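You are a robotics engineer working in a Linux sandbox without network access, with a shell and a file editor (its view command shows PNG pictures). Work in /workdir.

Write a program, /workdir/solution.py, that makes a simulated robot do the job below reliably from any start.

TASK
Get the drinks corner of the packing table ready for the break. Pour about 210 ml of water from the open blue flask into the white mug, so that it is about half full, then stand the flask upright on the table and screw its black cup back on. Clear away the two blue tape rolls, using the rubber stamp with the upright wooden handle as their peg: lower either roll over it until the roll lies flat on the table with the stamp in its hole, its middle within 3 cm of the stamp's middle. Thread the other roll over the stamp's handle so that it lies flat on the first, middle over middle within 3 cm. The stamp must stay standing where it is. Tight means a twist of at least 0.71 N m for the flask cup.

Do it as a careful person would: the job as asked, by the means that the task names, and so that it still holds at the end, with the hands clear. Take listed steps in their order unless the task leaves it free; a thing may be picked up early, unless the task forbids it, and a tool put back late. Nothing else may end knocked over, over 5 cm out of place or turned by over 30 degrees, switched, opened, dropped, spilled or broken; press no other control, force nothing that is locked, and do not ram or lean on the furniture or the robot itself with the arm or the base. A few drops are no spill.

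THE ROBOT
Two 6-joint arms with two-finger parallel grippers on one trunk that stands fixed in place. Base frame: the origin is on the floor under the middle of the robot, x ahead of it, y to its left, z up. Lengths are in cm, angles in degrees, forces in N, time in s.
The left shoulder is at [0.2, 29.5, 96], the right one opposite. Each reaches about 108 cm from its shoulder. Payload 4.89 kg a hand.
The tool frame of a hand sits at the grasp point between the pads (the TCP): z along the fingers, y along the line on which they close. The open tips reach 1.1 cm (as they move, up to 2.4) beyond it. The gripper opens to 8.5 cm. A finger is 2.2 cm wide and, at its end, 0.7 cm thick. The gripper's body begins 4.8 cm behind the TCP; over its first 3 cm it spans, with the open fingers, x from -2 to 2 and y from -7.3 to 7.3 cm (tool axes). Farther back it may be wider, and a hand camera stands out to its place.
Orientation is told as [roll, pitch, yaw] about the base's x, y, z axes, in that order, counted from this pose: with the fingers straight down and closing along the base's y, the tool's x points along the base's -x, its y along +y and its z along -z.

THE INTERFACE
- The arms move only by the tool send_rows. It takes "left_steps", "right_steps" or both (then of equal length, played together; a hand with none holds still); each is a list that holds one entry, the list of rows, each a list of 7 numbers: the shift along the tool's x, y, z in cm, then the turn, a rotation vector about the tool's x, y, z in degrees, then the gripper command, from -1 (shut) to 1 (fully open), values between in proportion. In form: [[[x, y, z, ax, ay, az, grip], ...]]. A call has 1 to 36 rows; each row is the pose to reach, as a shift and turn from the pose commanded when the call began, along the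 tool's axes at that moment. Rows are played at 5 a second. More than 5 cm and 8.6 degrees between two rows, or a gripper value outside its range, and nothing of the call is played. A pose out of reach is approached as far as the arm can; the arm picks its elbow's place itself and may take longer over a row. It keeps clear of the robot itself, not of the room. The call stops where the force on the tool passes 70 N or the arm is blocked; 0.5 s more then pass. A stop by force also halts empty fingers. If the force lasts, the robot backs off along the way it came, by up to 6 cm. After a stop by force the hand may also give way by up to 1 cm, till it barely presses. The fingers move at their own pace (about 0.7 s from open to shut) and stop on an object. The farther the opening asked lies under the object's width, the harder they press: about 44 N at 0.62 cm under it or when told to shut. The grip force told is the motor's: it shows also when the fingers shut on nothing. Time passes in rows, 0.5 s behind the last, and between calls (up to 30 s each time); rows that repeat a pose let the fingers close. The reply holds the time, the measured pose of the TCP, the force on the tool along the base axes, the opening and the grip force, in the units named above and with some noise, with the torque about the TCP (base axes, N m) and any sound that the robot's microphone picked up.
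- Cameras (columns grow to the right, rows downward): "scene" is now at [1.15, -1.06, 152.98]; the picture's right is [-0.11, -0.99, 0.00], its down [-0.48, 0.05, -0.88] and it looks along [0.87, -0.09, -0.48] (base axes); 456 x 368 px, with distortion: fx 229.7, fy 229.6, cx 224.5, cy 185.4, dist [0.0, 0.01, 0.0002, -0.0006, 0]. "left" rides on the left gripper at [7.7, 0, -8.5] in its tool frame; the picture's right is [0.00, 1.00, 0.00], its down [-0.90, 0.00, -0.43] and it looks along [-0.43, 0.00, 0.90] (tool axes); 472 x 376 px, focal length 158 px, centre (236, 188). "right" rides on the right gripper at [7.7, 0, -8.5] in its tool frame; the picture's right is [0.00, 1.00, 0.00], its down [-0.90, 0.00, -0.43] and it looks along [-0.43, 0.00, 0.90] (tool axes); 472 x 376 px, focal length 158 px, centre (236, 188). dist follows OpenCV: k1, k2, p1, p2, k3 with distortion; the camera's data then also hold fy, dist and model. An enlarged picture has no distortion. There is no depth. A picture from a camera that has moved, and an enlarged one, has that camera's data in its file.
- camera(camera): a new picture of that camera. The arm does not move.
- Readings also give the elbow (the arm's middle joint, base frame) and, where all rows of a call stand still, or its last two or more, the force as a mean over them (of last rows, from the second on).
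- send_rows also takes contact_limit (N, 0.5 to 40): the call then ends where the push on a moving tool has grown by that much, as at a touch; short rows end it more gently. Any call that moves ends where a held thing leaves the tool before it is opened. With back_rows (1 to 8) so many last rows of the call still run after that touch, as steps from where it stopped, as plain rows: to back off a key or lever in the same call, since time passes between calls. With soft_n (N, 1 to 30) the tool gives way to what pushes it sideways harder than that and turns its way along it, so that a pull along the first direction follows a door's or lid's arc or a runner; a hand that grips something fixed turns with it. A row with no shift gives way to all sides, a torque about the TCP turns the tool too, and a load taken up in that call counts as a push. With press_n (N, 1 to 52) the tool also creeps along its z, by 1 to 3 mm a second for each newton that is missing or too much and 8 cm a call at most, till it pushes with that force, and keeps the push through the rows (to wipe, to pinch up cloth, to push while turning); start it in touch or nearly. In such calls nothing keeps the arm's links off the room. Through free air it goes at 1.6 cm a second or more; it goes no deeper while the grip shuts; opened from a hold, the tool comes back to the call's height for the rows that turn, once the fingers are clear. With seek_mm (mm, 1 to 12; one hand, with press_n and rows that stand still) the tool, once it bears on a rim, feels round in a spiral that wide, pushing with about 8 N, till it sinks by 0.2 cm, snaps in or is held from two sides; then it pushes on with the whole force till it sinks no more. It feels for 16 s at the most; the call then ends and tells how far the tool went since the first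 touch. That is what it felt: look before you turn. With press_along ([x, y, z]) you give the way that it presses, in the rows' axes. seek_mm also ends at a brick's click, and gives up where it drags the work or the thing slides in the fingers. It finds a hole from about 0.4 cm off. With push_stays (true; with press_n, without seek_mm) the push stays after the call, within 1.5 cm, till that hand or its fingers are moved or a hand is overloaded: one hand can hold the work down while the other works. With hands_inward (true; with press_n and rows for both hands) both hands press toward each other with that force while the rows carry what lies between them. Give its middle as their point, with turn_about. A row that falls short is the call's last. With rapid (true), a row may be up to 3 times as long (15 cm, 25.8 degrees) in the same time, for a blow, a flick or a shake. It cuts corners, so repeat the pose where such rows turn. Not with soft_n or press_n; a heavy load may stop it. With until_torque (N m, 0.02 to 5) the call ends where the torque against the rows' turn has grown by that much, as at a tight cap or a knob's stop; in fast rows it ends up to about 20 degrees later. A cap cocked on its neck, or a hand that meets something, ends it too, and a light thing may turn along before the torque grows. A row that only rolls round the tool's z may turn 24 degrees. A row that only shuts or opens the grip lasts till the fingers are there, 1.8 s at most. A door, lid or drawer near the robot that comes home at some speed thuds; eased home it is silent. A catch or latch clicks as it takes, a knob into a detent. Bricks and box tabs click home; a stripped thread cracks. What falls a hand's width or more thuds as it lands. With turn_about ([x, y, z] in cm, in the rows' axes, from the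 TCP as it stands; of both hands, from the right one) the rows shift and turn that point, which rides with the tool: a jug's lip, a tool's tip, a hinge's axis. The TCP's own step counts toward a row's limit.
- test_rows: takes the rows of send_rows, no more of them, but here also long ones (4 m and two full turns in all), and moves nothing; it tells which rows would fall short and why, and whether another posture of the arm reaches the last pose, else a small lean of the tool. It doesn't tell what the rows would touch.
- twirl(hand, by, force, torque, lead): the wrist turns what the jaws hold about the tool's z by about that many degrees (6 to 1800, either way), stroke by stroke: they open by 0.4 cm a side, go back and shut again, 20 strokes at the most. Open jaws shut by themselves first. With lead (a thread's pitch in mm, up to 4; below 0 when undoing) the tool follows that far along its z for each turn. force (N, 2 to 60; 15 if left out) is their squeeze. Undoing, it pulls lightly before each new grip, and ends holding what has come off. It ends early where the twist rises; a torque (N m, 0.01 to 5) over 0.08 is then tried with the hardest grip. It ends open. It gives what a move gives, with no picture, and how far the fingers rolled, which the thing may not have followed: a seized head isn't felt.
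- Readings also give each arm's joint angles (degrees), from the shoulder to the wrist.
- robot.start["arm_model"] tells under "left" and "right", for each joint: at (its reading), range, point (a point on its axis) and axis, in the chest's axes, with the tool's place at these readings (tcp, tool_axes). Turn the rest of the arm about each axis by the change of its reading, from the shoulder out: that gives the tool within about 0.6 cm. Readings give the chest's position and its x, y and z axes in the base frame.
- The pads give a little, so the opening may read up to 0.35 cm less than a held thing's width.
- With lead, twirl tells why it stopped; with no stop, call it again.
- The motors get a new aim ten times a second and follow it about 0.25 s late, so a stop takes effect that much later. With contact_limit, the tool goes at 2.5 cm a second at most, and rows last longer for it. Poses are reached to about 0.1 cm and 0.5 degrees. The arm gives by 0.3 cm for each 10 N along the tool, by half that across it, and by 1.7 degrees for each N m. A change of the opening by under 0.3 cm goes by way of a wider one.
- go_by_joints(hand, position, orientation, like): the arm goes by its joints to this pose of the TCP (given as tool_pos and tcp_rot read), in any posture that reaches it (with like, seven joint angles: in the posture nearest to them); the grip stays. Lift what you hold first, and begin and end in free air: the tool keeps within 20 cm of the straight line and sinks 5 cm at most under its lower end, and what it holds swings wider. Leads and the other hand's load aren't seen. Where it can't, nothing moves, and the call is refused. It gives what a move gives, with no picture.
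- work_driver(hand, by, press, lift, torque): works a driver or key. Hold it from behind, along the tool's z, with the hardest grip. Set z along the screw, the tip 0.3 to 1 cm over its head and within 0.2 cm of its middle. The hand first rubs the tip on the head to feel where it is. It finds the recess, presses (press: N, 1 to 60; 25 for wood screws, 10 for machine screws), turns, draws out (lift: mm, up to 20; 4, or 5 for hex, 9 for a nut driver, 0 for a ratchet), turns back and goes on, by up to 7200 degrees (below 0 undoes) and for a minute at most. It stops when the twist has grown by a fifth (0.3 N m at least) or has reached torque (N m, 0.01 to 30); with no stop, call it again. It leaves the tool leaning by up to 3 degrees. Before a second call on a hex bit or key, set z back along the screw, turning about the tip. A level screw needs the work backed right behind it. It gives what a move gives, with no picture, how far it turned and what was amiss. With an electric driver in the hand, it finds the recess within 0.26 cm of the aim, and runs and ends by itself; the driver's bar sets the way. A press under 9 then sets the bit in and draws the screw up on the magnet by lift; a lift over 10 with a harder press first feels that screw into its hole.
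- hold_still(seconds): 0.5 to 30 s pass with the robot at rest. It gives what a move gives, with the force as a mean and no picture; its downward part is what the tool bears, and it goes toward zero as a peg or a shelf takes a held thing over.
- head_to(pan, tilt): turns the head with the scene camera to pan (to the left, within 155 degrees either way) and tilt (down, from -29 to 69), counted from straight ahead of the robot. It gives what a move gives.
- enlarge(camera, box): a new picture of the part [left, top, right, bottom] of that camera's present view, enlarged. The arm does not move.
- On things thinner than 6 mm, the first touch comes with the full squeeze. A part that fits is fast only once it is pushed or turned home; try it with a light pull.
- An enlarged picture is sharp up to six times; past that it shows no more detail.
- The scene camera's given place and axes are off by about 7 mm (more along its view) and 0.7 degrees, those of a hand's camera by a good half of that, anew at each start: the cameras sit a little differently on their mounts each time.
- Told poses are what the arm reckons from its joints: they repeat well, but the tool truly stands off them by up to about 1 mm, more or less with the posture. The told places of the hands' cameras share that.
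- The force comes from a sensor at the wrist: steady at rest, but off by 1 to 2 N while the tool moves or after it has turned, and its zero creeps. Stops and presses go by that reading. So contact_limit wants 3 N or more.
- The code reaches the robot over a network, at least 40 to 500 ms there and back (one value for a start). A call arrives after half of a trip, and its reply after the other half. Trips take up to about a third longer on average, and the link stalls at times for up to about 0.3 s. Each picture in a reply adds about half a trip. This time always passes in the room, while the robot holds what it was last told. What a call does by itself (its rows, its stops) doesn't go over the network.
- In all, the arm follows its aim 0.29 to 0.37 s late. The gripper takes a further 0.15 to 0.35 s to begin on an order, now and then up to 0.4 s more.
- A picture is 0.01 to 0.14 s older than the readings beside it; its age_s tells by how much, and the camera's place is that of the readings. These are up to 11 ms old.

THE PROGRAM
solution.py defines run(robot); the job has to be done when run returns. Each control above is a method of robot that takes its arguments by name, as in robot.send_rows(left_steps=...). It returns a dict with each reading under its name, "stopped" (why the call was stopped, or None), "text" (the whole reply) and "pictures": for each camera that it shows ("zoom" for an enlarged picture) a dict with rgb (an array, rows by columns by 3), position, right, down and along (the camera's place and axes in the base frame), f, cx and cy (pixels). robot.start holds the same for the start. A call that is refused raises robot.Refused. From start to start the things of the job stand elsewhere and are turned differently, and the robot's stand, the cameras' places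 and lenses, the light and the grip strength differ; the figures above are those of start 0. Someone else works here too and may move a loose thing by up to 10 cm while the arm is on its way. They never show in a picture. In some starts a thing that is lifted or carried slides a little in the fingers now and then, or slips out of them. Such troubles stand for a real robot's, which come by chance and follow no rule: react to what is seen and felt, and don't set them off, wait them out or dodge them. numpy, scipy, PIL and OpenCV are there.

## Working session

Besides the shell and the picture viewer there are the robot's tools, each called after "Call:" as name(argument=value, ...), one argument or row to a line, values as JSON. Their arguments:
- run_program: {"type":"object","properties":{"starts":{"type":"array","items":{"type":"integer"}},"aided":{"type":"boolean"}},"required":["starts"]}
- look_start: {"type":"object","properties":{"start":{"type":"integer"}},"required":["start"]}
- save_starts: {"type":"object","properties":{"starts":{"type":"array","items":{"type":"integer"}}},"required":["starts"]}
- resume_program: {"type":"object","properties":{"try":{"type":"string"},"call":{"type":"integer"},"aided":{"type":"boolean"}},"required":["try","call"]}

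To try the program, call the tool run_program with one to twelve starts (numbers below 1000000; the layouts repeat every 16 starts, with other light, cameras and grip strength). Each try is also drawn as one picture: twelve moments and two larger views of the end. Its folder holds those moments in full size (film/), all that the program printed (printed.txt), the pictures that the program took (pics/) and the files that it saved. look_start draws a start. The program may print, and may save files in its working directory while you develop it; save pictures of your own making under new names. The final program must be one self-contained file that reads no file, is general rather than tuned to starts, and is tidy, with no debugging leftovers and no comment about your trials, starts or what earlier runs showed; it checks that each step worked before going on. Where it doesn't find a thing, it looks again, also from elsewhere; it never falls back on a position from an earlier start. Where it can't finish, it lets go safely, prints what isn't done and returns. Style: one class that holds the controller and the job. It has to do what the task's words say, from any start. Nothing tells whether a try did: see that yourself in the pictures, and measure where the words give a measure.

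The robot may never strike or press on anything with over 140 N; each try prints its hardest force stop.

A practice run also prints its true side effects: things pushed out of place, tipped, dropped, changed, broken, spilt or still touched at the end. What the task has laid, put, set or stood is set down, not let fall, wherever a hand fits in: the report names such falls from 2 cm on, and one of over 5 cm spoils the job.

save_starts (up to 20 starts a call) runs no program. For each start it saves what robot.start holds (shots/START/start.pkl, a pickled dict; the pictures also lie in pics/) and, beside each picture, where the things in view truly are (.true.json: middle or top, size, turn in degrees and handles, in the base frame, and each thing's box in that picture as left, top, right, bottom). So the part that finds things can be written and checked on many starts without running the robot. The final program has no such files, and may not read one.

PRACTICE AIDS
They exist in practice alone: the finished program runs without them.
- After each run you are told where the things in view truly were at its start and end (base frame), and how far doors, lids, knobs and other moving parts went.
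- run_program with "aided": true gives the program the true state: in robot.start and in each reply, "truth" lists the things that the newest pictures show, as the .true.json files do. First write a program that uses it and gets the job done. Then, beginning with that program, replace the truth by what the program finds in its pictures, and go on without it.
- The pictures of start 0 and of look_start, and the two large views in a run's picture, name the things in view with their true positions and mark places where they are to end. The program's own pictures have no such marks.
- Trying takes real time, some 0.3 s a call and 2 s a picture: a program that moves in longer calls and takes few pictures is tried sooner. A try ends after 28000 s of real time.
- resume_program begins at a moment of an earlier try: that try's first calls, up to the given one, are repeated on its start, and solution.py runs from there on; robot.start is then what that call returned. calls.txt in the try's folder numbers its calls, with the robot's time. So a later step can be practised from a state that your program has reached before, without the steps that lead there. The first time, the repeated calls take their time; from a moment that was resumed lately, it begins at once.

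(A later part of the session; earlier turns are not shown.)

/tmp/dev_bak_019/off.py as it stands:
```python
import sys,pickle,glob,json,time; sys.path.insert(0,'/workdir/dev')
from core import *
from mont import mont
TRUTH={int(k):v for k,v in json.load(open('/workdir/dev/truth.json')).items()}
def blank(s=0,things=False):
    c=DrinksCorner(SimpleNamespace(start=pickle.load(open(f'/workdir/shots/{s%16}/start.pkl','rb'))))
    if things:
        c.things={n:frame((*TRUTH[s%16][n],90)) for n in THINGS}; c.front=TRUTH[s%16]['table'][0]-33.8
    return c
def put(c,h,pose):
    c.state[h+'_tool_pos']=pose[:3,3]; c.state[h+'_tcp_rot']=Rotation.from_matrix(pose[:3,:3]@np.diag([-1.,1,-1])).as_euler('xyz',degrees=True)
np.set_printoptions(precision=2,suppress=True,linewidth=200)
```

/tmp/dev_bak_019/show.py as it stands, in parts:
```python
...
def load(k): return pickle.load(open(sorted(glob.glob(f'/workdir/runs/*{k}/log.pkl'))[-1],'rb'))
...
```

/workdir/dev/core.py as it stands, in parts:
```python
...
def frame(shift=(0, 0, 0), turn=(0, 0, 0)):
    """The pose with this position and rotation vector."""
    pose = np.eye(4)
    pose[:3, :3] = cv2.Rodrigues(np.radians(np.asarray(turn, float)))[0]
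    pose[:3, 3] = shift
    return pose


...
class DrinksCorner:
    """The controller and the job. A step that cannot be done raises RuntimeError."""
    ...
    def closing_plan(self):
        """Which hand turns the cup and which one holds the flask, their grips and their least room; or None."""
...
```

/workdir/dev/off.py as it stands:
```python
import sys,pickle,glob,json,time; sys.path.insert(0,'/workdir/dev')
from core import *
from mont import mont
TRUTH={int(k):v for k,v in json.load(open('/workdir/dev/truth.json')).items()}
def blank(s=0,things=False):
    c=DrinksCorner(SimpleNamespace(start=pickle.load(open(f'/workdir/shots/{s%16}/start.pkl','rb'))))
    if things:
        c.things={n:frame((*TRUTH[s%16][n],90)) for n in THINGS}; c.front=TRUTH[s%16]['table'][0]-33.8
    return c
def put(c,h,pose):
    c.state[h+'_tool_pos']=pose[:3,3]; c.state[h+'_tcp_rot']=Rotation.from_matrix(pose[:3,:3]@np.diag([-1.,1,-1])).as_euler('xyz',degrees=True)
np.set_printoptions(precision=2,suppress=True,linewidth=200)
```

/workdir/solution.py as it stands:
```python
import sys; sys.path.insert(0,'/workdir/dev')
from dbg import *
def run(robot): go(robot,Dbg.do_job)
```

```bash
cd /workdir; cp dev/core.py solution.py; python3 -c "import solution"; rm -rf __pycache__; md5sum solution.py
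```

```text
1662e3981737906438b65dc7b0fc8997  solution.py
```

Call:
run_program(
  starts=[59,60,61,62,63,64,65,66,67,68,69,70],
)

```text
start 59: the program ran to its end; ended at 475 s after 405 calls; force stops 0; side effects: none; picture: runs/022_start59/film.png
truly, at the start (base frame, cm): vacuum flask middle [75.9, -5.2, 102.6], turned -52.0 degrees; enamel mug middle [70.2, -21.0, 94.0], turned -177.0 degrees; packing table top top [87.8, 38.0, 90.0], turned -90.0 degrees; masking tape middle [85.1, 13.5, 91.2], turned -180.0 degrees; masking tape middle [84.2, -29.0, 91.2], turned 96.0 degrees; flask cup middle [63.0, 5.0, 93.3], turned 180.0 degrees
truly, at the end (base frame, cm): vacuum flask middle [60.4, -35.3, 102.6], turned -82.0 degrees; enamel mug middle [70.2, -21.0, 94.0], turned -177.0 degrees; packing table top top [87.8, 38.0, 90.0], turned -90.0 degrees; masking tape middle [70.6, 26.5, 91.2], turned 176.0 degrees; masking tape middle [70.6, 26.6, 93.7], turned 27.0 degrees; flask cup middle [60.4, -35.3, 113.2], turned 142.0 degrees
truly, parts that move: sandal strap turns from 0 (shut) to 125 (open) degrees: -0 at the start, -0 to -0 on the way, -0 at the end; sandal strap turns from 0 (shut) to 125 (open) degrees: -0 at the start, -0 to -0 on the way, -0 at the end; sandal strap turns from 0 (shut) to 125 (open) degrees: -0 at the start, -0 to -0 on the way, -0 at the end; desk fan vanes turns from 0 (shut) to 180 (open) degrees: 0 at the start, 0 to 0 on the way, 0 at the end; desk fan speed dial turns from 0 (shut) to 120 (open) degrees: 0 at the start, 0 to 0 on the way, 0 at the end; spray bottle trigger turns from 0 (shut) to 20 (open) degrees: -0 at the start, -0 to -0 on the way, -0 at the end
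While trying to pour the water: the flask has slipped.
Done: about 205 ml are in the mug, the cup is on the flask with 1.08 N m, and both rolls lie round the stamp.

start 60: the program ran to its end; ended at 512 s after 391 calls; force stops 0; side effects: none; picture: runs/022_start60/film.png
truly, at the start (base frame, cm): vacuum flask middle [65.0, -6.3, 102.6], turned -131.0 degrees; enamel mug middle [79.0, -32.3, 94.0], turned -109.0 degrees; packing table top top [87.8, 43.0, 90.0], turned -90.0 degrees; masking tape middle [89.3, 27.5, 91.2], turned 177.0 degrees; masking tape middle [96.7, -11.1, 91.2], turned -12.0 degrees; flask cup middle [63.0, 10.0, 93.3], turned -180.0 degrees
truly, at the end (base frame, cm): vacuum flask middle [60.8, -21.6, 102.6], turned -139.0 degrees; enamel mug middle [79.0, -32.3, 94.0], turned -109.0 degrees; packing table top top [87.8, 43.0, 90.0], turned -90.0 degrees; masking tape middle [78.7, 31.2, 91.2], turned 131.0 degrees; masking tape middle [78.9, 31.2, 93.7], turned 27.0 degrees; flask cup middle [60.8, -21.6, 113.2], turned 164.0 degrees
truly, parts that move: sandal strap turns from 0 (shut) to 125 (open) degrees: -0 at the start, -0 to -0 on the way, -0 at the end; sandal strap turns from 0 (shut) to 125 (open) degrees: -0 at the start, -0 to -0 on the way, -0 at the end; spray bottle trigger turns from 0 (shut) to 20 (open) degrees: -0 at the start, -0 to -0 on the way, -0 at the end; desk fan vanes turns from 0 (shut) to 180 (open) degrees: 0 at the start, 0 to 0 on the way, 0 at the end; desk fan speed dial turns from 0 (shut) to 120 (open) degrees: 0 at the start, 0 to 0 on the way, 0 at the end; sandal strap turns from 0 (shut) to 125 (open) degrees: -0 at the start, -0 to -0 on the way, -0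 at the end
Done: about 213 ml are in the mug, the cup is on the flask with 1.11 N m, and both rolls lie round the stamp.

start 61: the program ran to its end; ended at 421 s after 358 calls; force stops 0; side effects: none; picture: runs/022_start61/film.png
truly, at the start (base frame, cm): vacuum flask middle [58.5, 21.1, 102.6], turned -58.0 degrees; enamel mug middle [66.2, -26.0, 94.0], turned 173.0 degrees; packing table top top [87.8, 43.0, 90.0], turned -90.0 degrees; masking tape middle [82.1, 11.0, 91.2], turned 53.0 degrees; masking tape middle [90.1, -10.8, 91.2], turned 21.0 degrees; flask cup middle [63.0, 10.0, 93.3], turned -180.0 degrees
truly, at the end (base frame, cm): vacuum flask middle [60.6, -40.2, 102.6], turned -126.0 degrees; enamel mug middle [66.2, -26.0, 94.0], turned 173.0 degrees; packing table top top [87.8, 43.0, 90.0], turned -90.0 degrees; masking tape middle [87.5, 22.3, 91.2], turned 77.0 degrees; masking tape middle [87.5, 22.3, 93.7], turned 55.0 degrees; flask cup middle [60.6, -40.2, 113.2], turned 149.0 degrees
truly, parts that move: sandal strap turns from 0 (shut) to 125 (open) degrees: -0 at the start, -0 to -0 on the way, -0 at the end; sandal strap turns from 0 (shut) to 125 (open) degrees: -0 at the start, -0 to -0 on the way, -0 at the end; desk fan vanes turns from 0 (shut) to 180 (open) degrees: 0 at the start, 0 to 0 on the way, 0 at the end; desk fan speed dial turns from 0 (shut) to 120 (open) degrees: 0 at the start, 0 to 0 on the way, 0 at the end; sandal strap turns from 0 (shut) to 125 (open) degrees: -0 at the start, -0 to -0 on the way, -0 at the end; spray bottle trigger turns from 0 (shut) to 20 (open) degrees: -0 at the start, -0 to -0 on the way, -0 at the end
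Done: about 211 ml are in the mug, the cup is on the flask with 1.12 N m, and both rolls lie round the stamp.

start 62: the program ran to its end; ended at 467 s after 380 calls; force stops 0; side effects: none; picture: runs/022_start62/film.png
truly, at the start (base frame, cm): vacuum flask middle [67.7, -2.4, 102.6], turned 28.0 degrees; enamel mug middle [63.4, -29.8, 94.0], turned 4.0 degrees; packing table top top [87.8, 43.0, 90.0], turned -90.0 degrees; masking tape middle [84.5, 11.4, 91.2], turned -8.0 degrees; masking tape middle [82.6, -7.2, 91.2], turned -28.0 degrees
truly, at the end (base frame, cm): vacuum flask middle [77.8, -33.4, 102.6], turned 55.0 degrees; enamel mug middle [63.4, -29.8, 94.0], turned 4.0 degrees; packing table top top [87.8, 43.0, 90.0], turned -90.0 degrees; masking tape middle [81.6, 32.7, 91.2], turned 38.0 degrees; masking tape middle [81.6, 32.8, 93.7], turned 9.0 degrees
truly, parts that move: sandal strap turns from 0 (shut) to 125 (open) degrees: -0 at the start, -0 to -0 on the way, -0 at the end; sandal strap turns from 0 (shut) to 125 (open) degrees: -0 at the start, -0 to -0 on the way, -0 at the end; spray bottle trigger turns from 0 (shut) to 20 (open) degrees: -0 at the start, -0 to -0 on the way, -0 at the end; desk fan vanes turns from 0 (shut) to 180 (open) degrees: 0 at the start, 0 to 0 on the way, 0 at the end; desk fan speed dial turns from 0 (shut) to 120 (open) degrees: 0 at the start, 0 to 0 on the way, 0 at the end; sandal strap turns from 0 (shut) to 125 (open) degrees: -0 at the start, -0 to -0 on the way, -0 at the end
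While trying to lay the second roll on the first: the roll is no longer where it was.
Done: about 208 ml are in the mug, the cup is on the flask with 0.98 N m, and both rolls lie round the stamp.

start 63: the program ran to its end; ended at 504 s after 390 calls; force stops 0; side effects: none; picture: runs/022_start63/film.png
truly, at the start (base frame, cm): vacuum flask middle [67.3, -7.9, 102.6], turned -61.0 degrees; enamel mug middle [84.0, -25.1, 94.0], turned 173.0 degrees; packing table top top [87.8, 43.0, 90.0], turned -90.0 degrees; masking tape middle [86.2, 27.0, 91.2], turned 82.0 degrees; masking tape middle [87.0, -6.5, 91.2], turned 173.0 degrees; flask cup middle [63.0, 10.0, 93.3], turned 180.0 degrees
truly, at the end (base frame, cm): vacuum flask middle [63.7, -28.5, 102.6], turned -74.0 degrees; enamel mug middle [84.0, -25.1, 94.0], turned 173.0 degrees; packing table top top [87.8, 43.0, 90.0], turned -90.0 degrees; masking tape middle [64.7, 25.9, 91.2], turned 28.0 degrees; masking tape middle [64.7, 25.4, 93.7], turned -155.0 degrees; flask cup middle [63.7, -28.5, 113.2], turned 161.0 degrees
truly, parts that move: sandal strap turns from 0 (shut) to 125 (open) degrees: -0 at the start, -0 to -0 on the way, -0 at the end; sandal strap turns from 0 (shut) to 125 (open) degrees: -0 at the start, -0 to -0 on the way, -0 at the end; desk fan vanes turns from 0 (shut) to 180 (open) degrees: 0 at the start, 0 to 0 on the way, 0 at the end; desk fan speed dial turns from 0 (shut) to 120 (open) degrees: 0 at the start, 0 to 0 on the way, 0 at the end; sandal strap turns from 0 (shut) to 125 (open) degrees: -0 at the start, -0 to -0 on the way, -0 at the end; spray bottle trigger turns from 0 (shut) to 20 (open) degrees: -0 at the start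, -0 to -0 on the way, -0 at the end
While trying to lay the first roll round the stamp: the roll has slipped.
Done: about 205 ml are in the mug, the cup is on the flask with 1.00 N m, and both rolls lie round the stamp.

start 64: the program ran to its end; ended at 544 s after 357 calls; force stops 0; side effects: none; picture: runs/022_start64/film.png
truly, at the start (base frame, cm): vacuum flask middle [65.2, 5.0, 102.6], turned -88.0 degrees; enamel mug middle [83.1, -28.6, 94.0], turned -52.0 degrees; packing table top top [87.8, 48.0, 90.0], turned -90.0 degrees; masking tape middle [77.8, 31.8, 91.2], turned -110.0 degrees; masking tape middle [91.2, -5.9, 91.2], turned -98.0 degrees; flask cup middle [63.0, 15.0, 93.3], turned 180.0 degrees; rubber stamp middle [66.2, 29.3, 93.9], turned 180.0 degrees
truly, at the end (base frame, cm): vacuum flask middle [67.5, -13.9, 102.6], turned -109.0 degrees; enamel mug middle [83.1, -28.6, 94.0], turned -52.0 degrees; packing table top top [87.8, 48.0, 90.0], turned -90.0 degrees; masking tape middle [66.0, 28.9, 91.2], turned -175.0 degrees; masking tape middle [66.1, 29.0, 93.7], turned -68.0 degrees
truly, parts that move: sandal strap turns from 0 (shut) to 125 (open) degrees: -0 at the start, -0 to -0 on the way, -0 at the end; sandal strap turns from 0 (shut) to 125 (open) degrees: -0 at the start, -0 to -0 on the way, -0 at the end; spray bottle trigger turns from 0 (shut) to 20 (open) degrees: -0 at the start, -0 to -0 on the way, -0 at the end; desk fan vanes turns from 0 (shut) to 180 (open) degrees: 0 at the start, 0 to 0 on the way, 0 at the end; desk fan speed dial turns from 0 (shut) to 120 (open) degrees: 0 at the start, 0 to 0 on the way, 0 at the end; sandal strap turns from 0 (shut) to 125 (open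) degrees: -0 at the start, -0 to -0 on the way, -0 at the end
Done: about 197 ml are in the mug, the cup is on the flask with 1.09 N m, and both rolls lie round the stamp.

start 65: the program ran to its end; ended at 405 s after 354 calls; force stops 0; side effects: none; picture: runs/022_start65/film.png
truly, at the start (base frame, cm): vacuum flask middle [61.0, -14.9, 102.6], turned 174.0 degrees; enamel mug middle [79.3, -30.3, 94.0], turned 74.0 degrees; packing table top top [87.8, 43.0, 90.0], turned -90.0 degrees; masking tape middle [87.8, 16.3, 91.2], turned -119.0 degrees; masking tape middle [89.3, -7.4, 91.2], turned -173.0 degrees; flask cup middle [63.0, 10.0, 93.3], turned -180.0 degrees
truly, at the end (base frame, cm): vacuum flask middle [64.3, -18.0, 102.6], turned 170.0 degrees; enamel mug middle [79.3, -30.3, 94.0], turned 74.0 degrees; packing table top top [87.8, 43.0, 90.0], turned -90.0 degrees; masking tape middle [70.8, 8.7, 91.2], turned -125.0 degrees; masking tape middle [70.9, 8.2, 93.7], turned -88.0 degrees
truly, parts that move: sandal strap turns from 0 (shut) to 125 (open) degrees: -0 at the start, -0 to -0 on the way, -0 at the end; sandal strap turns from 0 (shut) to 125 (open) degrees: -0 at the start, -0 to -0 on the way, -0 at the end; spray bottle trigger turns from 0 (shut) to 20 (open) degrees: -0 at the start, -0 to -0 on the way, -0 at the end; desk fan vanes turns from 0 (shut) to 180 (open) degrees: 0 at the start, 0 to 0 on the way, 0 at the end; desk fan speed dial turns from 0 (shut) to 120 (open) degrees: 0 at the start, 0 to 0 on the way, 0 at the end; sandal strap turns from 0 (shut) to 125 (open) degrees: -0 at the start, -0 to -0 on the way, -0 at the end
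Done: about 205 ml are in the mug, the cup is on the flask with 1.15 N m, and both rolls lie round the stamp.

start 66: the program ran to its end; ended at 592 s after 395 calls; force stops 0; side effects: none; picture: runs/022_start66/film.png
truly, at the start (base frame, cm): vacuum flask middle [79.2, -18.8, 102.6], turned -72.0 degrees; enamel mug middle [85.1, -34.3, 94.0], turned 37.0 degrees; packing table top top [92.8, 38.0, 90.0], turned -90.0 degrees; masking tape middle [89.3, 6.3, 91.2], turned 92.0 degrees; masking tape middle [95.5, -13.2, 91.2], turned -74.0 degrees; flask cup middle [68.0, 5.0, 93.3], turned -180.0 degrees
truly, at the end (base frame, cm): vacuum flask middle [65.6, -23.8, 102.6], turned -90.0 degrees; enamel mug middle [85.1, -34.3, 94.0], turned 37.0 degrees; packing table top top [92.8, 38.0, 90.0], turned -90.0 degrees; masking tape middle [67.6, 24.6, 91.2], turned 87.0 degrees; masking tape middle [67.9, 24.1, 93.7], turned -34.0 degrees; flask cup middle [65.6, -23.8, 113.2], turned 153.0 degrees
truly, parts that move: sandal strap turns from 0 (shut) to 125 (open) degrees: -0 at the start, -0 to -0 on the way, -0 at the end; sandal strap turns from 0 (shut) to 125 (open) degrees: -0 at the start, -0 to -0 on the way, -0 at the end; desk fan vanes turns from 0 (shut) to 180 (open) degrees: 0 at the start, 0 to 0 on the way, 0 at the end; desk fan speed dial turns from 0 (shut) to 120 (open) degrees: 0 at the start, 0 to 0 on the way, 0 at the end; sandal strap turns from 0 (shut) to 125 (open) degrees: -0 at the start, -0 to -0 on the way, -0 at the end; spray bottle trigger turns from 0 (shut) to 20 (open) degrees: -0 at the start, -0 to -0 on the way, -0 at the end
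Done: about 201 ml are in the mug, the cup is on the flask with 1.02 N m, and both rolls lie round the stamp.

start 67: the program ran to its end; ended at 529 s after 369 calls; force stops 0; side effects: none; picture: runs/022_start67/film.png
truly, at the start (base frame, cm): vacuum flask middle [57.8, -9.0, 102.6], turned 8.0 degrees; enamel mug middle [64.3, -42.6, 94.0], turned -82.0 degrees; packing table top top [87.8, 38.0, 90.0], turned -90.0 degrees; masking tape middle [89.1, 24.3, 91.2], turned -4.0 degrees; masking tape middle [85.9, -15.6, 91.2], turned 70.0 degrees
truly, at the end (base frame, cm): vacuum flask middle [67.5, -21.4, 102.6], turned -10.0 degrees; enamel mug middle [64.3, -42.6, 94.0], turned -82.0 degrees; packing table top top [87.8, 38.0, 90.0], turned -90.0 degrees; masking tape middle [76.5, 16.9, 91.2], turned -47.0 degrees; masking tape middle [76.5, 17.4, 93.7], turned 81.0 degrees
truly, parts that move: sandal strap turns from 0 (shut) to 125 (open) degrees: -0 at the start, -0 to -0 on the way, -0 at the end; sandal strap turns from 0 (shut) to 125 (open) degrees: -0 at the start, -0 to -0 on the way, -0 at the end; sandal strap turns from 0 (shut) to 125 (open) degrees: -0 at the start, -0 to -0 on the way, -0 at the end; desk fan vanes turns from 0 (shut) to 180 (open) degrees: 0 at the start, 0 to 0 on the way, 0 at the end; desk fan speed dial turns from 0 (shut) to 120 (open) degrees: 0 at the start, 0 to 0 on the way, 0 at the end; spray bottle trigger turns from 0 (shut) to 20 (open) degrees: -0 at the start, -0 to -0 on the way, -0 at the end
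Done: about 207 ml are in the mug, the cup is on the flask with 1.08 N m, and both rolls lie round the stamp.

start 68: the program ran to its end; ended at 423 s after 356 calls; force stops 0; side effects: none; picture: runs/022_start68/film.png
truly, at the start (base frame, cm): vacuum flask middle [68.5, -10.0, 102.6], turned -116.0 degrees; enamel mug middle [65.3, -25.4, 94.0], turned -105.0 degrees; packing table top top [92.8, 43.0, 90.0], turned -90.0 degrees; masking tape middle [87.9, 12.2, 91.2], turned 120.0 degrees; masking tape middle [93.2, -5.5, 91.2], turned 169.0 degrees
truly, at the end (base frame, cm): vacuum flask middle [65.7, -40.1, 102.6], turned -106.0 degrees; enamel mug middle [65.3, -25.4, 94.0], turned -105.0 degrees; packing table top top [92.8, 43.0, 90.0], turned -90.0 degrees; masking tape middle [75.1, 19.0, 91.2], turned 133.0 degrees; masking tape middle [75.1, 19.1, 93.7], turned -178.0 degrees; flask cup middle [65.7, -40.1, 113.2], turned 153.0 degrees
truly, parts that move: sandal strap turns from 0 (shut) to 125 (open) degrees: -0 at the start, -0 to -0 on the way, -0 at the end; sandal strap turns from 0 (shut) to 125 (open) degrees: -0 at the start, -0 to -0 on the way, -0 at the end; desk fan vanes turns from 0 (shut) to 180 (open) degrees: 0 at the start, 0 to 0 on the way, 0 at the end; desk fan speed dial turns from 0 (shut) to 120 (open) degrees: 0 at the start, 0 to 0 on the way, 0 at the end; sandal strap turns from 0 (shut) to 125 (open) degrees: -0 at the start, -0 to -0 on the way, -0 at the end; spray bottle trigger turns from 0 (shut) to 20 (open) degrees: -0 at the start, -0 to -0 on the way, -0 at the end
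Done: about 208 ml are in the mug, the cup is on the flask with 1.02 N m, and both rolls lie round the stamp.

start 69: the program ran to its end; ended at 1083 s after 736 calls; force stops 0; side effects: none; picture: runs/022_start69/film.png
truly, at the start (base frame, cm): vacuum flask middle [67.9, 0.3, 102.6], turned -177.0 degrees; enamel mug middle [59.7, -27.2, 94.0], turned 102.0 degrees; packing table top top [87.8, 48.0, 90.0], turned -90.0 degrees; masking tape middle [84.5, 15.7, 91.2], turned 14.0 degrees; masking tape middle [83.5, -0.3, 91.2], turned 176.0 degrees; flask cup middle [63.0, 15.0, 93.3], turned 180.0 degrees; rubber stamp middle [60.8, 36.1, 93.9], turned 180.0 degrees
truly, at the end (base frame, cm): vacuum flask middle [78.2, -27.8, 102.6], turned -135.0 degrees; enamel mug middle [59.7, -27.2, 94.0], turned 102.0 degrees; packing table top top [87.8, 48.0, 90.0], turned -90.0 degrees; masking tape middle [61.0, 35.8, 91.2], turned 81.0 degrees; masking tape middle [61.3, 35.9, 93.7], turned -156.0 degrees
truly, parts that move: sandal strap turns from 0 (shut) to 125 (open) degrees: -0 at the start, -0 to -0 on the way, -0 at the end; sandal strap turns from 0 (shut) to 125 (open) degrees: -0 at the start, -0 to -0 on the way, -0 at the end; spray bottle trigger turns from 0 (shut) to 20 (open) degrees: -0 at the start, -0 to -0 on the way, -0 at the end; desk fan vanes turns from 0 (shut) to 180 (open) degrees: 0 at the start, 0 to 0 on the way, 0 at the end; desk fan speed dial turns from 0 (shut) to 120 (open) degrees: 0 at the start, 0 to 0 on the way, 0 at the end; sandal strap turns from 0 (shut) to 125 (open) degrees: -0 at the start, -0 to -0 on the way, -0 at the end
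While trying to screw the cup on: the arms have too little room.
While trying to screw the cup on: the arms have too little room.
While trying to screw the cup on: the arms have too little room.
While trying to screw the cup on: the arms have too little room.
While trying to screw the cup on: the arms have too little room.
While trying to screw the cup on: the arms have too little room.
While trying to screw the cup on: the arms have too little room.
While trying to screw the cup on: the arms have too little room.
Done: about 198 ml are in the mug, the cup is on the flask with 1.09 N m, and both rolls lie round the stamp.

start 70: the program ran to its end; ended at 481 s after 360 calls; force stops 0; side effects: none; picture: runs/022_start70/film.png
truly, at the start (base frame, cm): vacuum flask middle [75.2, 23.6, 102.6], turned -4.0 degrees; enamel mug middle [82.3, -42.1, 94.0], turned 144.0 degrees; packing table top top [87.8, 43.0, 90.0], turned -90.0 degrees; masking tape middle [77.2, 7.6, 91.2], turned -93.0 degrees; masking tape middle [84.1, -10.4, 91.2], turned 72.0 degrees
truly, at the end (base frame, cm): vacuum flask middle [67.6, -28.8, 102.6], turned -14.0 degrees; enamel mug middle [82.3, -42.1, 94.0], turned 144.0 degrees; packing table top top [87.8, 43.0, 90.0], turned -90.0 degrees; masking tape middle [86.2, 17.8, 91.2], turned -63.0 degrees; masking tape middle [86.1, 18.3, 93.7], turned 104.0 degrees; flask cup middle [67.6, -28.8, 113.2], turned 158.0 degrees
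truly, parts that move: sandal strap turns from 0 (shut) to 125 (open) degrees: -0 at the start, -0 to -0 on the way, -0 at the end; sandal strap turns from 0 (shut) to 125 (open) degrees: -0 at the start, -0 to -0 on the way, -0 at the end; spray bottle trigger turns from 0 (shut) to 20 (open) degrees: -0 at the start, -0 to -0 on the way, -0 at the end; desk fan vanes turns from 0 (shut) to 180 (open) degrees: 0 at the start, 0 to 0 on the way, 0 at the end; desk fan speed dial turns from 0 (shut) to 120 (open) degrees: 0 at the start, 0 to 0 on the way, 0 at the end; sandal strap turns from 0 (shut) to 125 (open) degrees: -0 at the start, -0 to -0 on the way, -0 at the end
Done: about 209 ml are in the mug, the cup is on the flask with 1.11 N m, and both rolls lie round the stamp.
```

View /workdir/runs/022_start69/film.png

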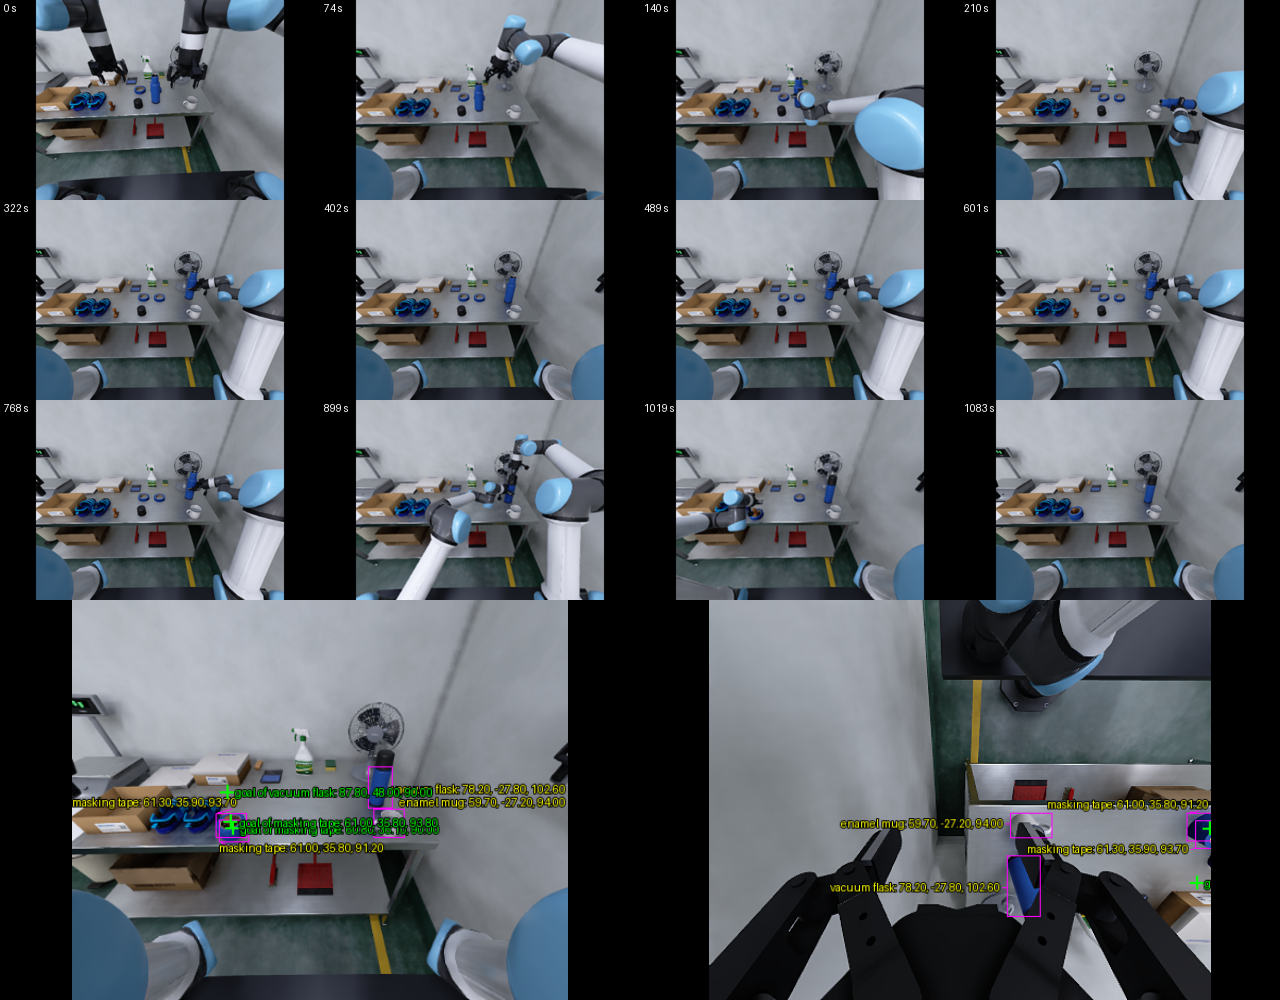

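```bash
cd /workdir; ls runs/022_start69/pics | sed -n '1,400p' | grep png | tr '\n' ' ' | cut -c1-2500; cat runs/022_start69/pics/008_zoom.json
```

```text
000_left.png 000_right.png 000_scene.png 007_scene.png 008_zoom.png 009_zoom.png 010_zoom.png 011_zoom.png 012_zoom.png 014_zoom.png 015_zoom.png 017_zoom.png 021_left.png 022_zoom.png 023_zoom.png 024_zoom.png 025_zoom.png 026_zoom.png 028_zoom.png 029_zoom.png 030_zoom.png 031_zoom.png 035_left.png 036_zoom.png 037_zoom.png 038_zoom.png 039_zoom.png 040_zoom.png 044_left.png 046_zoom.png 047_zoom.png 048_zoom.png 049_zoom.png 050_zoom.png 051_zoom.png 057_right.png 058_zoom.png 059_zoom.png 060_zoom.png 061_zoom.png 062_zoom.png 063_zoom.png 067_right.png 068_zoom.png 069_zoom.png 070_zoom.png 071_zoom.png 072_zoom.png 074_zoom.png 078_right.png 079_zoom.png 080_zoom.png 081_zoom.png 082_zoom.png 083_zoom.png 084_zoom.png 087_scene.png 088_zoom.png 089_zoom.png 090_zoom.png 091_zoom.png 092_zoom.png 093_zoom.png 094_zoom.png 095_zoom.png 097_zoom.png 098_scene.png 099_zoom.png 100_zoom.png 101_zoom.png 103_scene.png 104_zoom.png 105_zoom.png 106_zoom.png 107_zoom.png 108_zoom.png 109_zoom.png 110_zoom.png 111_zoom.png 112_zoom.png 115_right.png 116_zoom.png 119_right.png 120_zoom.png 122_right.png 124_zoom.png 126_right.png 127_zoom.png 130_right.png 131_zoom.png 136_right.png 137_scene.png 140_right.png 141_scene.png 142_zoom.png 144_right.png 145_scene.png 146_zoom.png 148_right.png 149_scene.png 150_zoom.png 155_scene.png 156_zoom.png 157_right.png 160_scene.png 161_zoom.png 162_right.png 165_scene.png 166_zoom.png 167_right.png 170_scene.png 171_zoom.png 172_right.png 175_scene.png 176_zoom.png 177_right.png 180_scene.png 181_zoom.png 182_right.png 185_scene.png 186_zoom.png 187_right.png 190_scene.png 191_zoom.png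 192_right.png 195_scene.png 196_zoom.png 197_right.png 200_scene.png 201_zoom.png 202_right.png 205_scene.png 206_zoom.png 207_right.png 209_scene.png 210_zoom.png 212_scene.png 213_zoom.png 214_zoom.png 215_zoom.png 216_zoom.png 217_zoom.png 219_right.png 226_right.png 227_zoom.png 229_scene.png 230_zoom.png 231_zoom.png 232_zoom.png 233_zoom.png 234_zoom.png 235_zoom.png 237_scene.png 238_zoom.png 239_zoom.png 240_zoom.png 241_zoom.png 242_zoom.png 243_zoom.png 245_right.png 246_zoom.png 248_right.png 249_zoom.png 251_right.png 253_zoom.png 255_right.png 256_zoom.png 258_right.png 259_zoom.png 263_right.png 264_scene.png 265_zoom.png 266_zoom.png 267_zoom.png 268_zoom.png 269_zoom.png 271_right.png 276_right.png 278_zoom.png 281_scene.png 282_zoom.png 283_zoom.png 284_zoom.png 285_zoom.png 286_zoom.png 287_zoom.png 289_right.png 290_zoom
{"position": [0.67, 0.0, 151.42], "right": [0.0005, -1.0, 0.0], "down": [-0.6157, -0.0003, -0.788], "along": [0.788, 0.0004, -0.6157], "f": 653.5, "cx": -9.0, "cy": 210.8, "age_s": 0.038}
```

```bash
cd /workdir; cat > dev/t8.py <<'EOF'
import sys,pickle,glob,re,time; sys.path.insert(0,'/workdir/dev')
from core import *
class R: start=pickle.load(open('/workdir/shots/0/start.pkl','rb'))
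c=DrinksCorner(R)
L=pickle.load(open('/workdir/runs/021_start53/log.pkl','rb'))
c.__dict__.update(pickle.loads(L['snaps'][222])); print({k:v[:2,3].round(1) for k,v in c.things.items()},c.front)
f=c.things['flask']
for dx in np.arange(-1,1.1,.25):
    row=[]
    for dy in np.arange(-1,1.1,.25):
        c.things['flask']=frame((dx,dy,0))@f; t=time.time(); p=c.closing_plan(); row.append(f'{p.room:4.1f}{p.turner[0]}' if p else '  -  ')
    print(f'{dx:5.2f}',*row)
print(time.time()-t)
for x in range(58,90,3):
    row=[]
    for y in range(-40,30,4):
        c.things['flask']=frame((x,y,90)); p=c.closing_plan(); row.append(f'{p.room:4.1f}{p.turner[0]}' if p else '  -  ')
    print(x,*row)
EOF
python3 dev/t8.py; cat dev/mc.py
```

```text
{'cup': array([63.1, 15. ]), 'mug': array([ 60.2, -28.6]), 'stamp': array([60.9, 36. ]), 'roll 1': array([84.6, 15.6]), 'roll 2': array([83.6, -0.3]), 'flask': array([ 78.1, -27.9])} 53.5
-1.00  3.0r  3.1r  3.1r  3.2r  3.3r  3.3r  3.3r  3.3r  3.3r
-0.75  3.1r  3.2r  3.2r  3.3r  3.3r  3.3r  3.3r  3.3r  3.3r
-0.50  3.2r  3.3r  3.3r  3.3r  3.3r  3.3r  3.3r  3.3r  3.3r
-0.25  3.3r  3.3r  3.3r  3.3r  3.3r  3.3r  3.3r  3.3r  3.3r
 0.00  3.3r  3.3r  3.3r  3.3r  3.3r  3.3r  3.3r  3.3r  3.3r
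 0.25  3.3r  3.3r  3.3r  3.3r   -     -     -     -     -  
 0.50   -     -     -     -     -     -     -     -     -  
 0.75   -     -     -     -     -     -     -     -     -  
 1.00   -     -     -     -     -     -     -     -     -  
0.0026330947875976562
58  2.5r  2.5r  2.5r  2.5r  2.5r  3.0r  1.5r   -    3.8l  3.7l  3.7l  3.7l  0.4l   -     -     -     -     -  
61  4.1r  3.9r  3.7r  2.5r  2.5r  3.1r  3.0r   -     -    3.4l  3.4l  2.8l   -     -     -     -     -     -  
64  3.0r  2.5r  2.3r  2.4r  2.5r  3.2r  3.0r  1.4r   -     -    3.5l  2.7l   -     -     -     -    0.8l   -  
67  2.1r  1.7r  2.5r  2.5r  2.5r  3.3r  3.3r  2.3r   -     -     -    3.3l   -     -     -     -    1.6l  2.6l
70  1.7r  2.5r  2.5r  2.4r  2.5r  3.6r  3.8r  3.6r  0.9r   -     -     -    1.6l   -     -    0.3l  3.0l  3.5l
73  1.7r  2.5r  2.8r  2.5r  3.4r  3.5r  3.4r  3.4r   -     -     -     -     -    2.1l  1.7l  2.8l  3.5l  3.6l
76   -    2.6r  3.0r  2.9r  3.2r  3.5r   -     -     -     -     -     -     -     -     -    3.5l  3.6l  3.6l
79   -    2.9r   -     -     -     -     -     -     -     -     -     -     -     -     -     -     -     -  
82   -     -     -     -     -     -     -     -     -     -     -     -     -     -     -     -     -     -  
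85   -     -     -     -     -     -     -     -     -     -     -     -     -     -     -     -     -     -  
88   -     -     -     -     -     -     -     -     -     -     -     -     -     -     -     -     -     -  
# offline Monte-Carlo: planner feasibility and routes after things are displaced
from off import *
import collections
rng=np.random.default_rng(int(sys.argv[1])); what=sys.argv[2]; N=int(sys.argv[3]); verbose=len(sys.argv)>4
def corners(c,h,rows):
    P=np.array([(r@c.held[h].pose)[:3,3] for r in [c.tool(h)]+rows]); d=np.diff(P,axis=0); d/=norm(d,axis=1,keepdims=True)+1e-9
    k=[0]+[i+1 for i in range(len(d)-1) if d[i]@d[i+1]<.97]+[len(P)-1]; return ' '.join(str((P[i]-(0,0,90)).round().astype(int).tolist()) for i in k)
def go(c,h,g,tag):
    t=time.time(); r=c.route(h,c.tool(h),g,c.held.get(h)) or c.route(h,c.tool(h),g,c.held.get(h),1.0)
    if r is None: pickle.dump((c.__dict__|dict(picture=0,robot=0),h,g),open(f'/tmp/noroute{s}.pkl','wb')); raise RuntimeError('no route '+tag+str(c.clearance(h,[c.tool(h),g],others=c.other_arm(h)))+h)
    if verbose and h in c.held: print('   ',tag,corners(c,h,r),round(time.time()-t,1))
    put(c,h,g)
def hold(c,h,name,grip,rise,w):
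    pose=inv(grip)@frame(c.things[name][:3,3],UP*bearing(-grip[:,0])); c.held[h]=SimpleNamespace(name=name,pose=pose,origin=grip@pose); c.state[h+'_opening']=w; put(c,h,frame(rise*UP)@grip)
def displace(c,name,ty,far=10):
    for _ in range(200):
        p=frame(rng.uniform(3,far)*heading(rng.uniform(0,360)))@c.things[name]; r=SIZE[kind_of(name)][0] if name!='mug' else 5
        b=np.array([[*p[:2,3],90,r]])
        if min(norm(p[:2,3]-q[:2,3])-r-(SIZE[kind_of(n)][0] if n!='mug' else 5) for n,q in c.things.items() if n!=name)>1 and c.front+r+1<p[0,3]<c.front+42 and ty-94.5+r+1<p[1,3]<ty-4.5-r:
            c.things[name]=p; return
bad=collections.Counter()
def shift(c):
    bad['shifted']+=1
    h=max(HANDS[::-1],key=lambda h:min(c.flask_grip(h,c.things['flask'][:3,3])[0],.2)); room,g=c.flask_grip(h,c.things['flask'][:3,3])
    if room<LEAST_ROOM: raise RuntimeError('shift grip')
    go(c,h,c.drawn_back(g,10),'to flask2'); hold(c,h,'flask',g,4,7.4)
    g=c.flask_spot(h)
    go(c,h,c.holding_at(h,g,3),'to spot2'); put(c,h,c.drawn_back(c.holding_at(h,g),10)); c.held={}; c.things['flask']=g; c.state[h+'_opening']=8.5
    go(c,h,c.home(h),'park')
for s in range(16):
  for it in range(N):
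    c=blank(s,True); f=c.front; c.unseen=set()
    for h in HANDS: put(c,h,c.home(h))
    c.picture=lambda cam: SimpleNamespace(camera='scene',told=frame((1.5,0,152.5)))
    X,Y=np.meshgrid(np.arange(*AREA_X),np.arange(*AREA_Y),indexing='ij'); ty=TRUTH[s]['table'][1]; c.right_end=ty-94.5
    c.clutter=ndimage.distance_transform_edt(~((X>f+3)&(X<f+33)&(Y>ty-3.5)))-.5
    if verbose: print(s)
    try:
        if what in('flask','mug'): displace(c,what,ty)
        room,g=c.flask_grip('right',c.things['flask'][:3,3])
        if room<LEAST_ROOM: raise RuntimeError('flask grip')
        go(c,'right',c.drawn_back(g,10),'to flask'); hold(c,'right','flask',g,4,7.4)
        w=c.pouring_way(); go(c,'right',c.pouring_pose(w,0),'to mug')
        g=c.flask_spot('right'); go(c,'right',c.holding_at('right',g,3),'to spot'); put(c,'right',c.drawn_back(c.holding_at('right',g),10)); c.held={}; c.things['flask']=g; c.state['right_opening']=8.5
        go(c,'right',c.home('right'),'park')
        if what=='cup': displace(c,'cup',ty,30)
        if what=='flask2': displace(c,'flask',ty)
        P=c.closing_plan()
        if not P: shift(c); P=c.closing_plan()
        go(c,P.turner,frame(9*UP)@P.pick,'to cup'); hold(c,P.turner,'cup',P.pick,5,7.3); go(c,P.turner,frame(8*UP)@P.turn,'cup over')
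        go(c,P.holder,c.drawn_back(P.hold,10),'holder'); c.held={}; c.seats['cup']=0; c.settle('cup'); c.state[P.turner+'_opening']=8.5
        for h in (P.holder,P.turner): go(c,h,c.home(h),'park2')
        for level in (0,1):
            p=c.roll_plan(level)
            if what=='roll' and p: displace(c,p.name,ty); p=c.roll_plan(level)
            if not p: shift(c); p=c.roll_plan(level)
            if not p: raise RuntimeError(f'roll room {level}')
            c.state[p.hand+'_opening']=4.2; go(c,p.hand,frame(9*UP)@p.grip,'to roll'); hold(c,p.hand,p.name,p.grip,5,2.0)
            go(c,p.hand,c.holding_at(p.hand,p.seat,ROLL_HOVER-2.5*level),'roll over'); c.held={}; c.settled.add(p.name); c.things[p.name]=p.seat
            put(c,p.hand,frame(11*UP)@p.lay); go(c,p.hand,c.home(p.hand),'park3')
    except RuntimeError as e:
        bad[str(e)]+=1; print(s,e,{n:p[:2,3].round().astype(int).tolist() for n,p in c.things.items()})
print(what,dict(bad),'of',16*N)
```

```bash
cd /workdir; for s in 59 63; do awk '{printf "%s:%s:%s ", $1,$2,substr($4,1,4)}' runs/022_start$s/calls.txt | sed 's/[0-9]*:[0-9.]*:enla/e/g' | cut -c1-4200; echo; echo; done
```

```text
1:1.1:hold 2:4.2:send 3:6.8:send 4:8.1:head 5:9.1:hold 6:9.2:came e e e e e e e e e 16:20.2:send 17:21.3:hold 18:21.4:came e e e e e e 25:25.2:send 26:26.3:hold 27:26.3:came e e e e e e 34:30.4:send 35:31.4:hold 36:31.5:came e e e e e e 43:36.9:send 44:40.7:send 45:41.8:hold 46:41.9:came e e e e e e 53:45.7:send 54:46.8:hold 55:46.9:came e e e e e e 62:50.8:send 63:51.9:hold 64:52.0:came e e e e e e 71:57.6:send 72:57.7:came e e e e e e 79:58.9:came e e e 83:60.5:hold 84:60.5:came e e e e e e 91:65.9:send 92:66.0:came e 94:68.1:send 95:68.2:came e 97:70.2:send 98:70.3:came e 100:72.4:send 101:72.4:came e 103:74.5:send 104:74.6:came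 e 106:75.9:send 107:77.9:send 108:80.7:send 109:80.8:came 110:82.4:send 111:83.8:send 112:86.0:send 113:88.5:send 114:89.6:hold 115:93.8:send 116:93.8:came e e e e e e 123:99.2:send 124:99.3:came e 126:101.5:send 127:101.5:came e 129:103.5:send 130:103.6:came e 132:105.6:send 133:105.7:came e 135:107.8:send 136:107.8:came e 138:109.2:send 139:110.9:send 140:113.1:send 141:113.2:came 142:113.3:came 143:120.2:send 144:120.3:came 145:120.5:came e 147:124.9:send 148:124.9:came 149:125.1:came e 151:127.5:send 152:127.5:came 153:127.7:came e 155:131.5:hold 156:132.7:send 157:136.2:hold 158:136.3:came e 160:136.6:came 161:137.8:send 162:141.4:hold 163:141.4:came e 165:141.7:came 166:143.0:send 167:146.6:hold 168:146.6:came e 170:146.9:came 171:148.2:send 172:151.8:hold 173:151.8:came e 175:152.1:came 176:153.4:send 177:157.0:hold 178:157.1:came e 180:157.3:came 181:158.6:send 182:162.2:hold 183:162.2:came e 185:162.5:came 186:163.7:send 187:167.3:hold 188:167.4:came e 190:167.7:came 191:168.9:send 192:172.5:hold 193:172.6:came e 195:172.9:came 196:174.2:send 197:177.8:hold 198:177.8:came e 200:178.2:came 201:179.5:send 202:183.0:hold 203:183.1:came e 205:183.4:came 206:184.7:send 207:188.2:hold 208:188.3:came e 210:188.6:came 211:189.9:send 212:193.5:hold 213:193.6:came e 215:193.9:came 216:200.2:send 217:200.2:came e 219:201.5:hold 220:201.6:came e e e e e 226:205.4:send 227:205.4:came 228:206.7:send 229:210.3:send 230:211.7:send 231:213.4:send 232:216.0:send 233:216.0:came e 235:219.4:send 236:219.5:came e e e e e e 243:221.6:hold 244:221.6:came e e e e e e 251:227.4:send 252:227.4:came e 254:230.4:send 255:230.5:came e 257:233.2:send 258:235.1:send 259:237.3:send 260:237.4:came e 262:245.2:send 263:250.6:send 264:250.7:came e 266:252.6:send 267:252.7:came e 269:254.8:send 270:254.9:came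 e 272:256.9:send 273:257.0:came e 275:259.1:send 276:259.2:came e 278:260.5:send 279:262.3:send 280:262.3:came e 282:264.2:send 283:270.5:send 284:271.9:send 285:273.7:send 286:274.8:send 287:276.2:send 288:278.9:send 289:280.7:send 290:288.6:send 291:290.6:send 292:294.7:send 293:297.2:send 294:305.1:send 295:306.9:send 296:311.0:send 297:313.0:send 298:321.0:send 299:322.8:send 300:326.9:send 301:329.6:send 302:331.6:send 303:333.0:send 304:334.3:send 305:335.6:send 306:337.0:send 307:338.4:send 308:339.7:send 309:341.1:send 310:342.4:send 311:343.8:send 312:345.1:send 313:346.5:send 314:347.8:send 315:349.2:send 316:350.5:send 317:351.9:send 318:353.2:send 319:354.6:send 320:355.9:send 321:357.3:send 322:358.6:send 323:359.9:send 324:361.7:send 325:364.1:send 326:364.1:came e 328:366.3:send 329:368.8:send 330:374.2:send 331:377.0:send 332:378.0:hold 333:378.1:came e e e e e 339:385.8:send 340:385.9:came e 342:388.8:send 343:388.9:came e 345:391.6:send 346:393.5:send 347:395.6:send 348:395.7:came e 350:400.2:send 351:400.3:came e 353:400.6:came e 355:402.4:send 356:402.4:came e 358:410.6:send 359:412.5:send 360:413.9:send 361:415.7:send 362:418.4:send 363:418.5:came e 365:418.8:came e 367:424.3:send 368:425.4:hold 369:425.5:came e e e e e e e e 378:434.5:send 379:434.6:came e 381:437.5:send 382:437.5:came e 384:440.2:send 385:442.1:send 386:444.3:send 387:444.4:came e 389:454.2:send 390:454.3:came e 392:454.6:came e 394:456.3:send 395:456.4:came e 397:463.5:send 398:465.0:send 399:466.7:send 400:469.5:send 401:469.5:came e 403:469.8:came e 405:475.3:send 


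1:1.1:hold 2:4.4:send 3:7.4:send 4:8.7:head 5:9.8:hold 6:10.0:came e e e e e e e e e 16:24.2:send 17:25.4:hold 18:25.5:came e e e e e e e e e 28:33.0:send 29:34.2:hold 30:34.4:came e e e e e e 37:39.6:send 38:40.7:hold 39:40.9:came e e e e e e 46:47.4:send 47:51.3:send 48:52.4:hold 49:52.6:came e e e e e e 56:57.5:send 57:58.6:hold 58:58.8:came e e e e e e 65:64.0:send 66:65.1:hold 67:65.3:came e e e e e e 74:71.8:send 75:72.0:came e e e e e e e e e 85:75.8:came e e e 89:78.0:hold 90:78.1:came e e e e e e e e e 100:85.7:send 101:85.8:came e 103:88.2:send 104:88.4:came e 106:90.7:send 107:90.9:came e 109:93.2:send 110:93.4:came e 112:95.8:send 113:96.0:came e 115:97.6:send 116:99.8:send 117:102.1:send 118:102.2:came 119:102.6:came 120:109.2:send 121:109.4:came 122:109.7:came e 124:115.3:send 125:115.5:came 126:115.8:came e 128:118.4:send 129:118.6:came 130:118.9:came e 132:123.0:hold 133:124.2:send 134:127.9:hold 135:128.1:came e 137:128.7:came 138:130.1:send 139:133.8:hold 140:134.0:came e 142:134.6:came 143:136.0:send 144:139.6:hold 145:139.8:came e 147:140.4:came 148:141.8:send 149:145.5:hold 150:145.7:came e 152:146.2:came 153:147.7:send 154:151.3:hold 155:151.5:came e 157:152.1:came 158:153.5:send 159:157.2:hold 160:157.3:came e 162:157.9:came 163:159.4:send 164:163.1:hold 165:163.2:came e 167:163.9:came 168:165.3:send 169:168.9:hold 170:169.1:came e 172:169.7:came 173:171.2:send 174:174.8:hold 175:175.0:came e 177:175.6:came 178:177.1:send 179:180.7:hold 180:180.9:came e 182:181.5:came 183:182.9:send 184:186.6:hold 185:186.8:came e 187:187.4:came 188:188.8:send 189:192.5:hold 190:192.7:came e 192:193.3:came 193:199.7:send 194:199.9:came e 196:201.5:hold 197:201.7:came e e e e e 203:207.1:send 204:207.3:came 205:209.6:send 206:213.3:send 207:214.8:send 208:216.6:send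 209:219.2:send 210:219.4:came e 212:223.2:send 213:223.3:came e e e e e e 220:226.6:hold 221:226.8:came e e e e e e 228:233.8:send 229:234.0:came e 231:237.3:send 232:237.5:came e 234:240.4:send 235:242.5:send 236:244.7:send 237:244.9:came e 239:252.4:send 240:257.7:send 241:257.9:came e 243:260.2:send 244:260.4:came e 246:262.8:send 247:262.9:came e 249:265.3:send 250:265.4:came e 252:267.8:send 253:268.0:came e 255:269.6:send 256:272.1:send 257:272.3:came e 259:274.5:send 260:280.9:send 261:282.4:send 262:284.2:send 263:285.4:send 264:286.8:send 265:289.7:send 266:291.7:send 267:299.7:send 268:301.6:send 269:305.8:send 270:307.6:send 271:315.6:send 272:318.3:send 273:322.5:send 274:324.3:send 275:332.4:send 276:335.0:send 277:339.2:send 278:341.1:send 279:343.3:send 280:344.7:send 281:346.1:send 282:347.5:send 283:349.0:send 284:350.4:send 285:351.8:send 286:353.2:send 287:354.7:send 288:356.1:send 289:357.5:send 290:359.3:send 291:361.8:send 292:361.9:came e 294:364.2:send 295:366.8:send 296:372.0:send 297:375.2:send 298:376.4:hold 299:376.6:came e e e e e 305:383.1:send 306:383.2:came e 308:386.5:send 309:386.7:came e 311:389.6:send 312:391.6:send 313:393.9:send 314:394.0:came e 316:396.5:send 317:399.3:send 318:400.5:hold 319:404.5:send 320:404.7:came e 322:405.3:came e e e e e 328:413.6:send 329:413.8:came e 331:417.2:send 332:417.3:came e 334:420.3:send 335:422.3:send 336:424.5:send 337:424.7:came e 339:429.8:send 340:429.9:came e 342:430.5:came e 344:432.6:send 345:432.7:came e 347:441.2:send 348:443.2:send 349:444.7:send 350:446.5:send 351:449.3:send 352:449.5:came e 354:450.1:came e 356:456.1:send 357:457.3:hold 358:457.5:came e e e e 363:465.0:send 364:465.1:came e 366:468.4:send 367:468.6:came e 369:471.5:send 370:474.0:send 371:476.2:send 372:476.4:came e 374:482.2:send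 375:482.4:came e 377:483.0:came e 379:485.1:send 380:485.2:came e 382:492.7:send 383:494.2:send 384:496.1:send 385:498.9:send 386:499.1:came e 388:499.6:came e 390:503.7:send 
```

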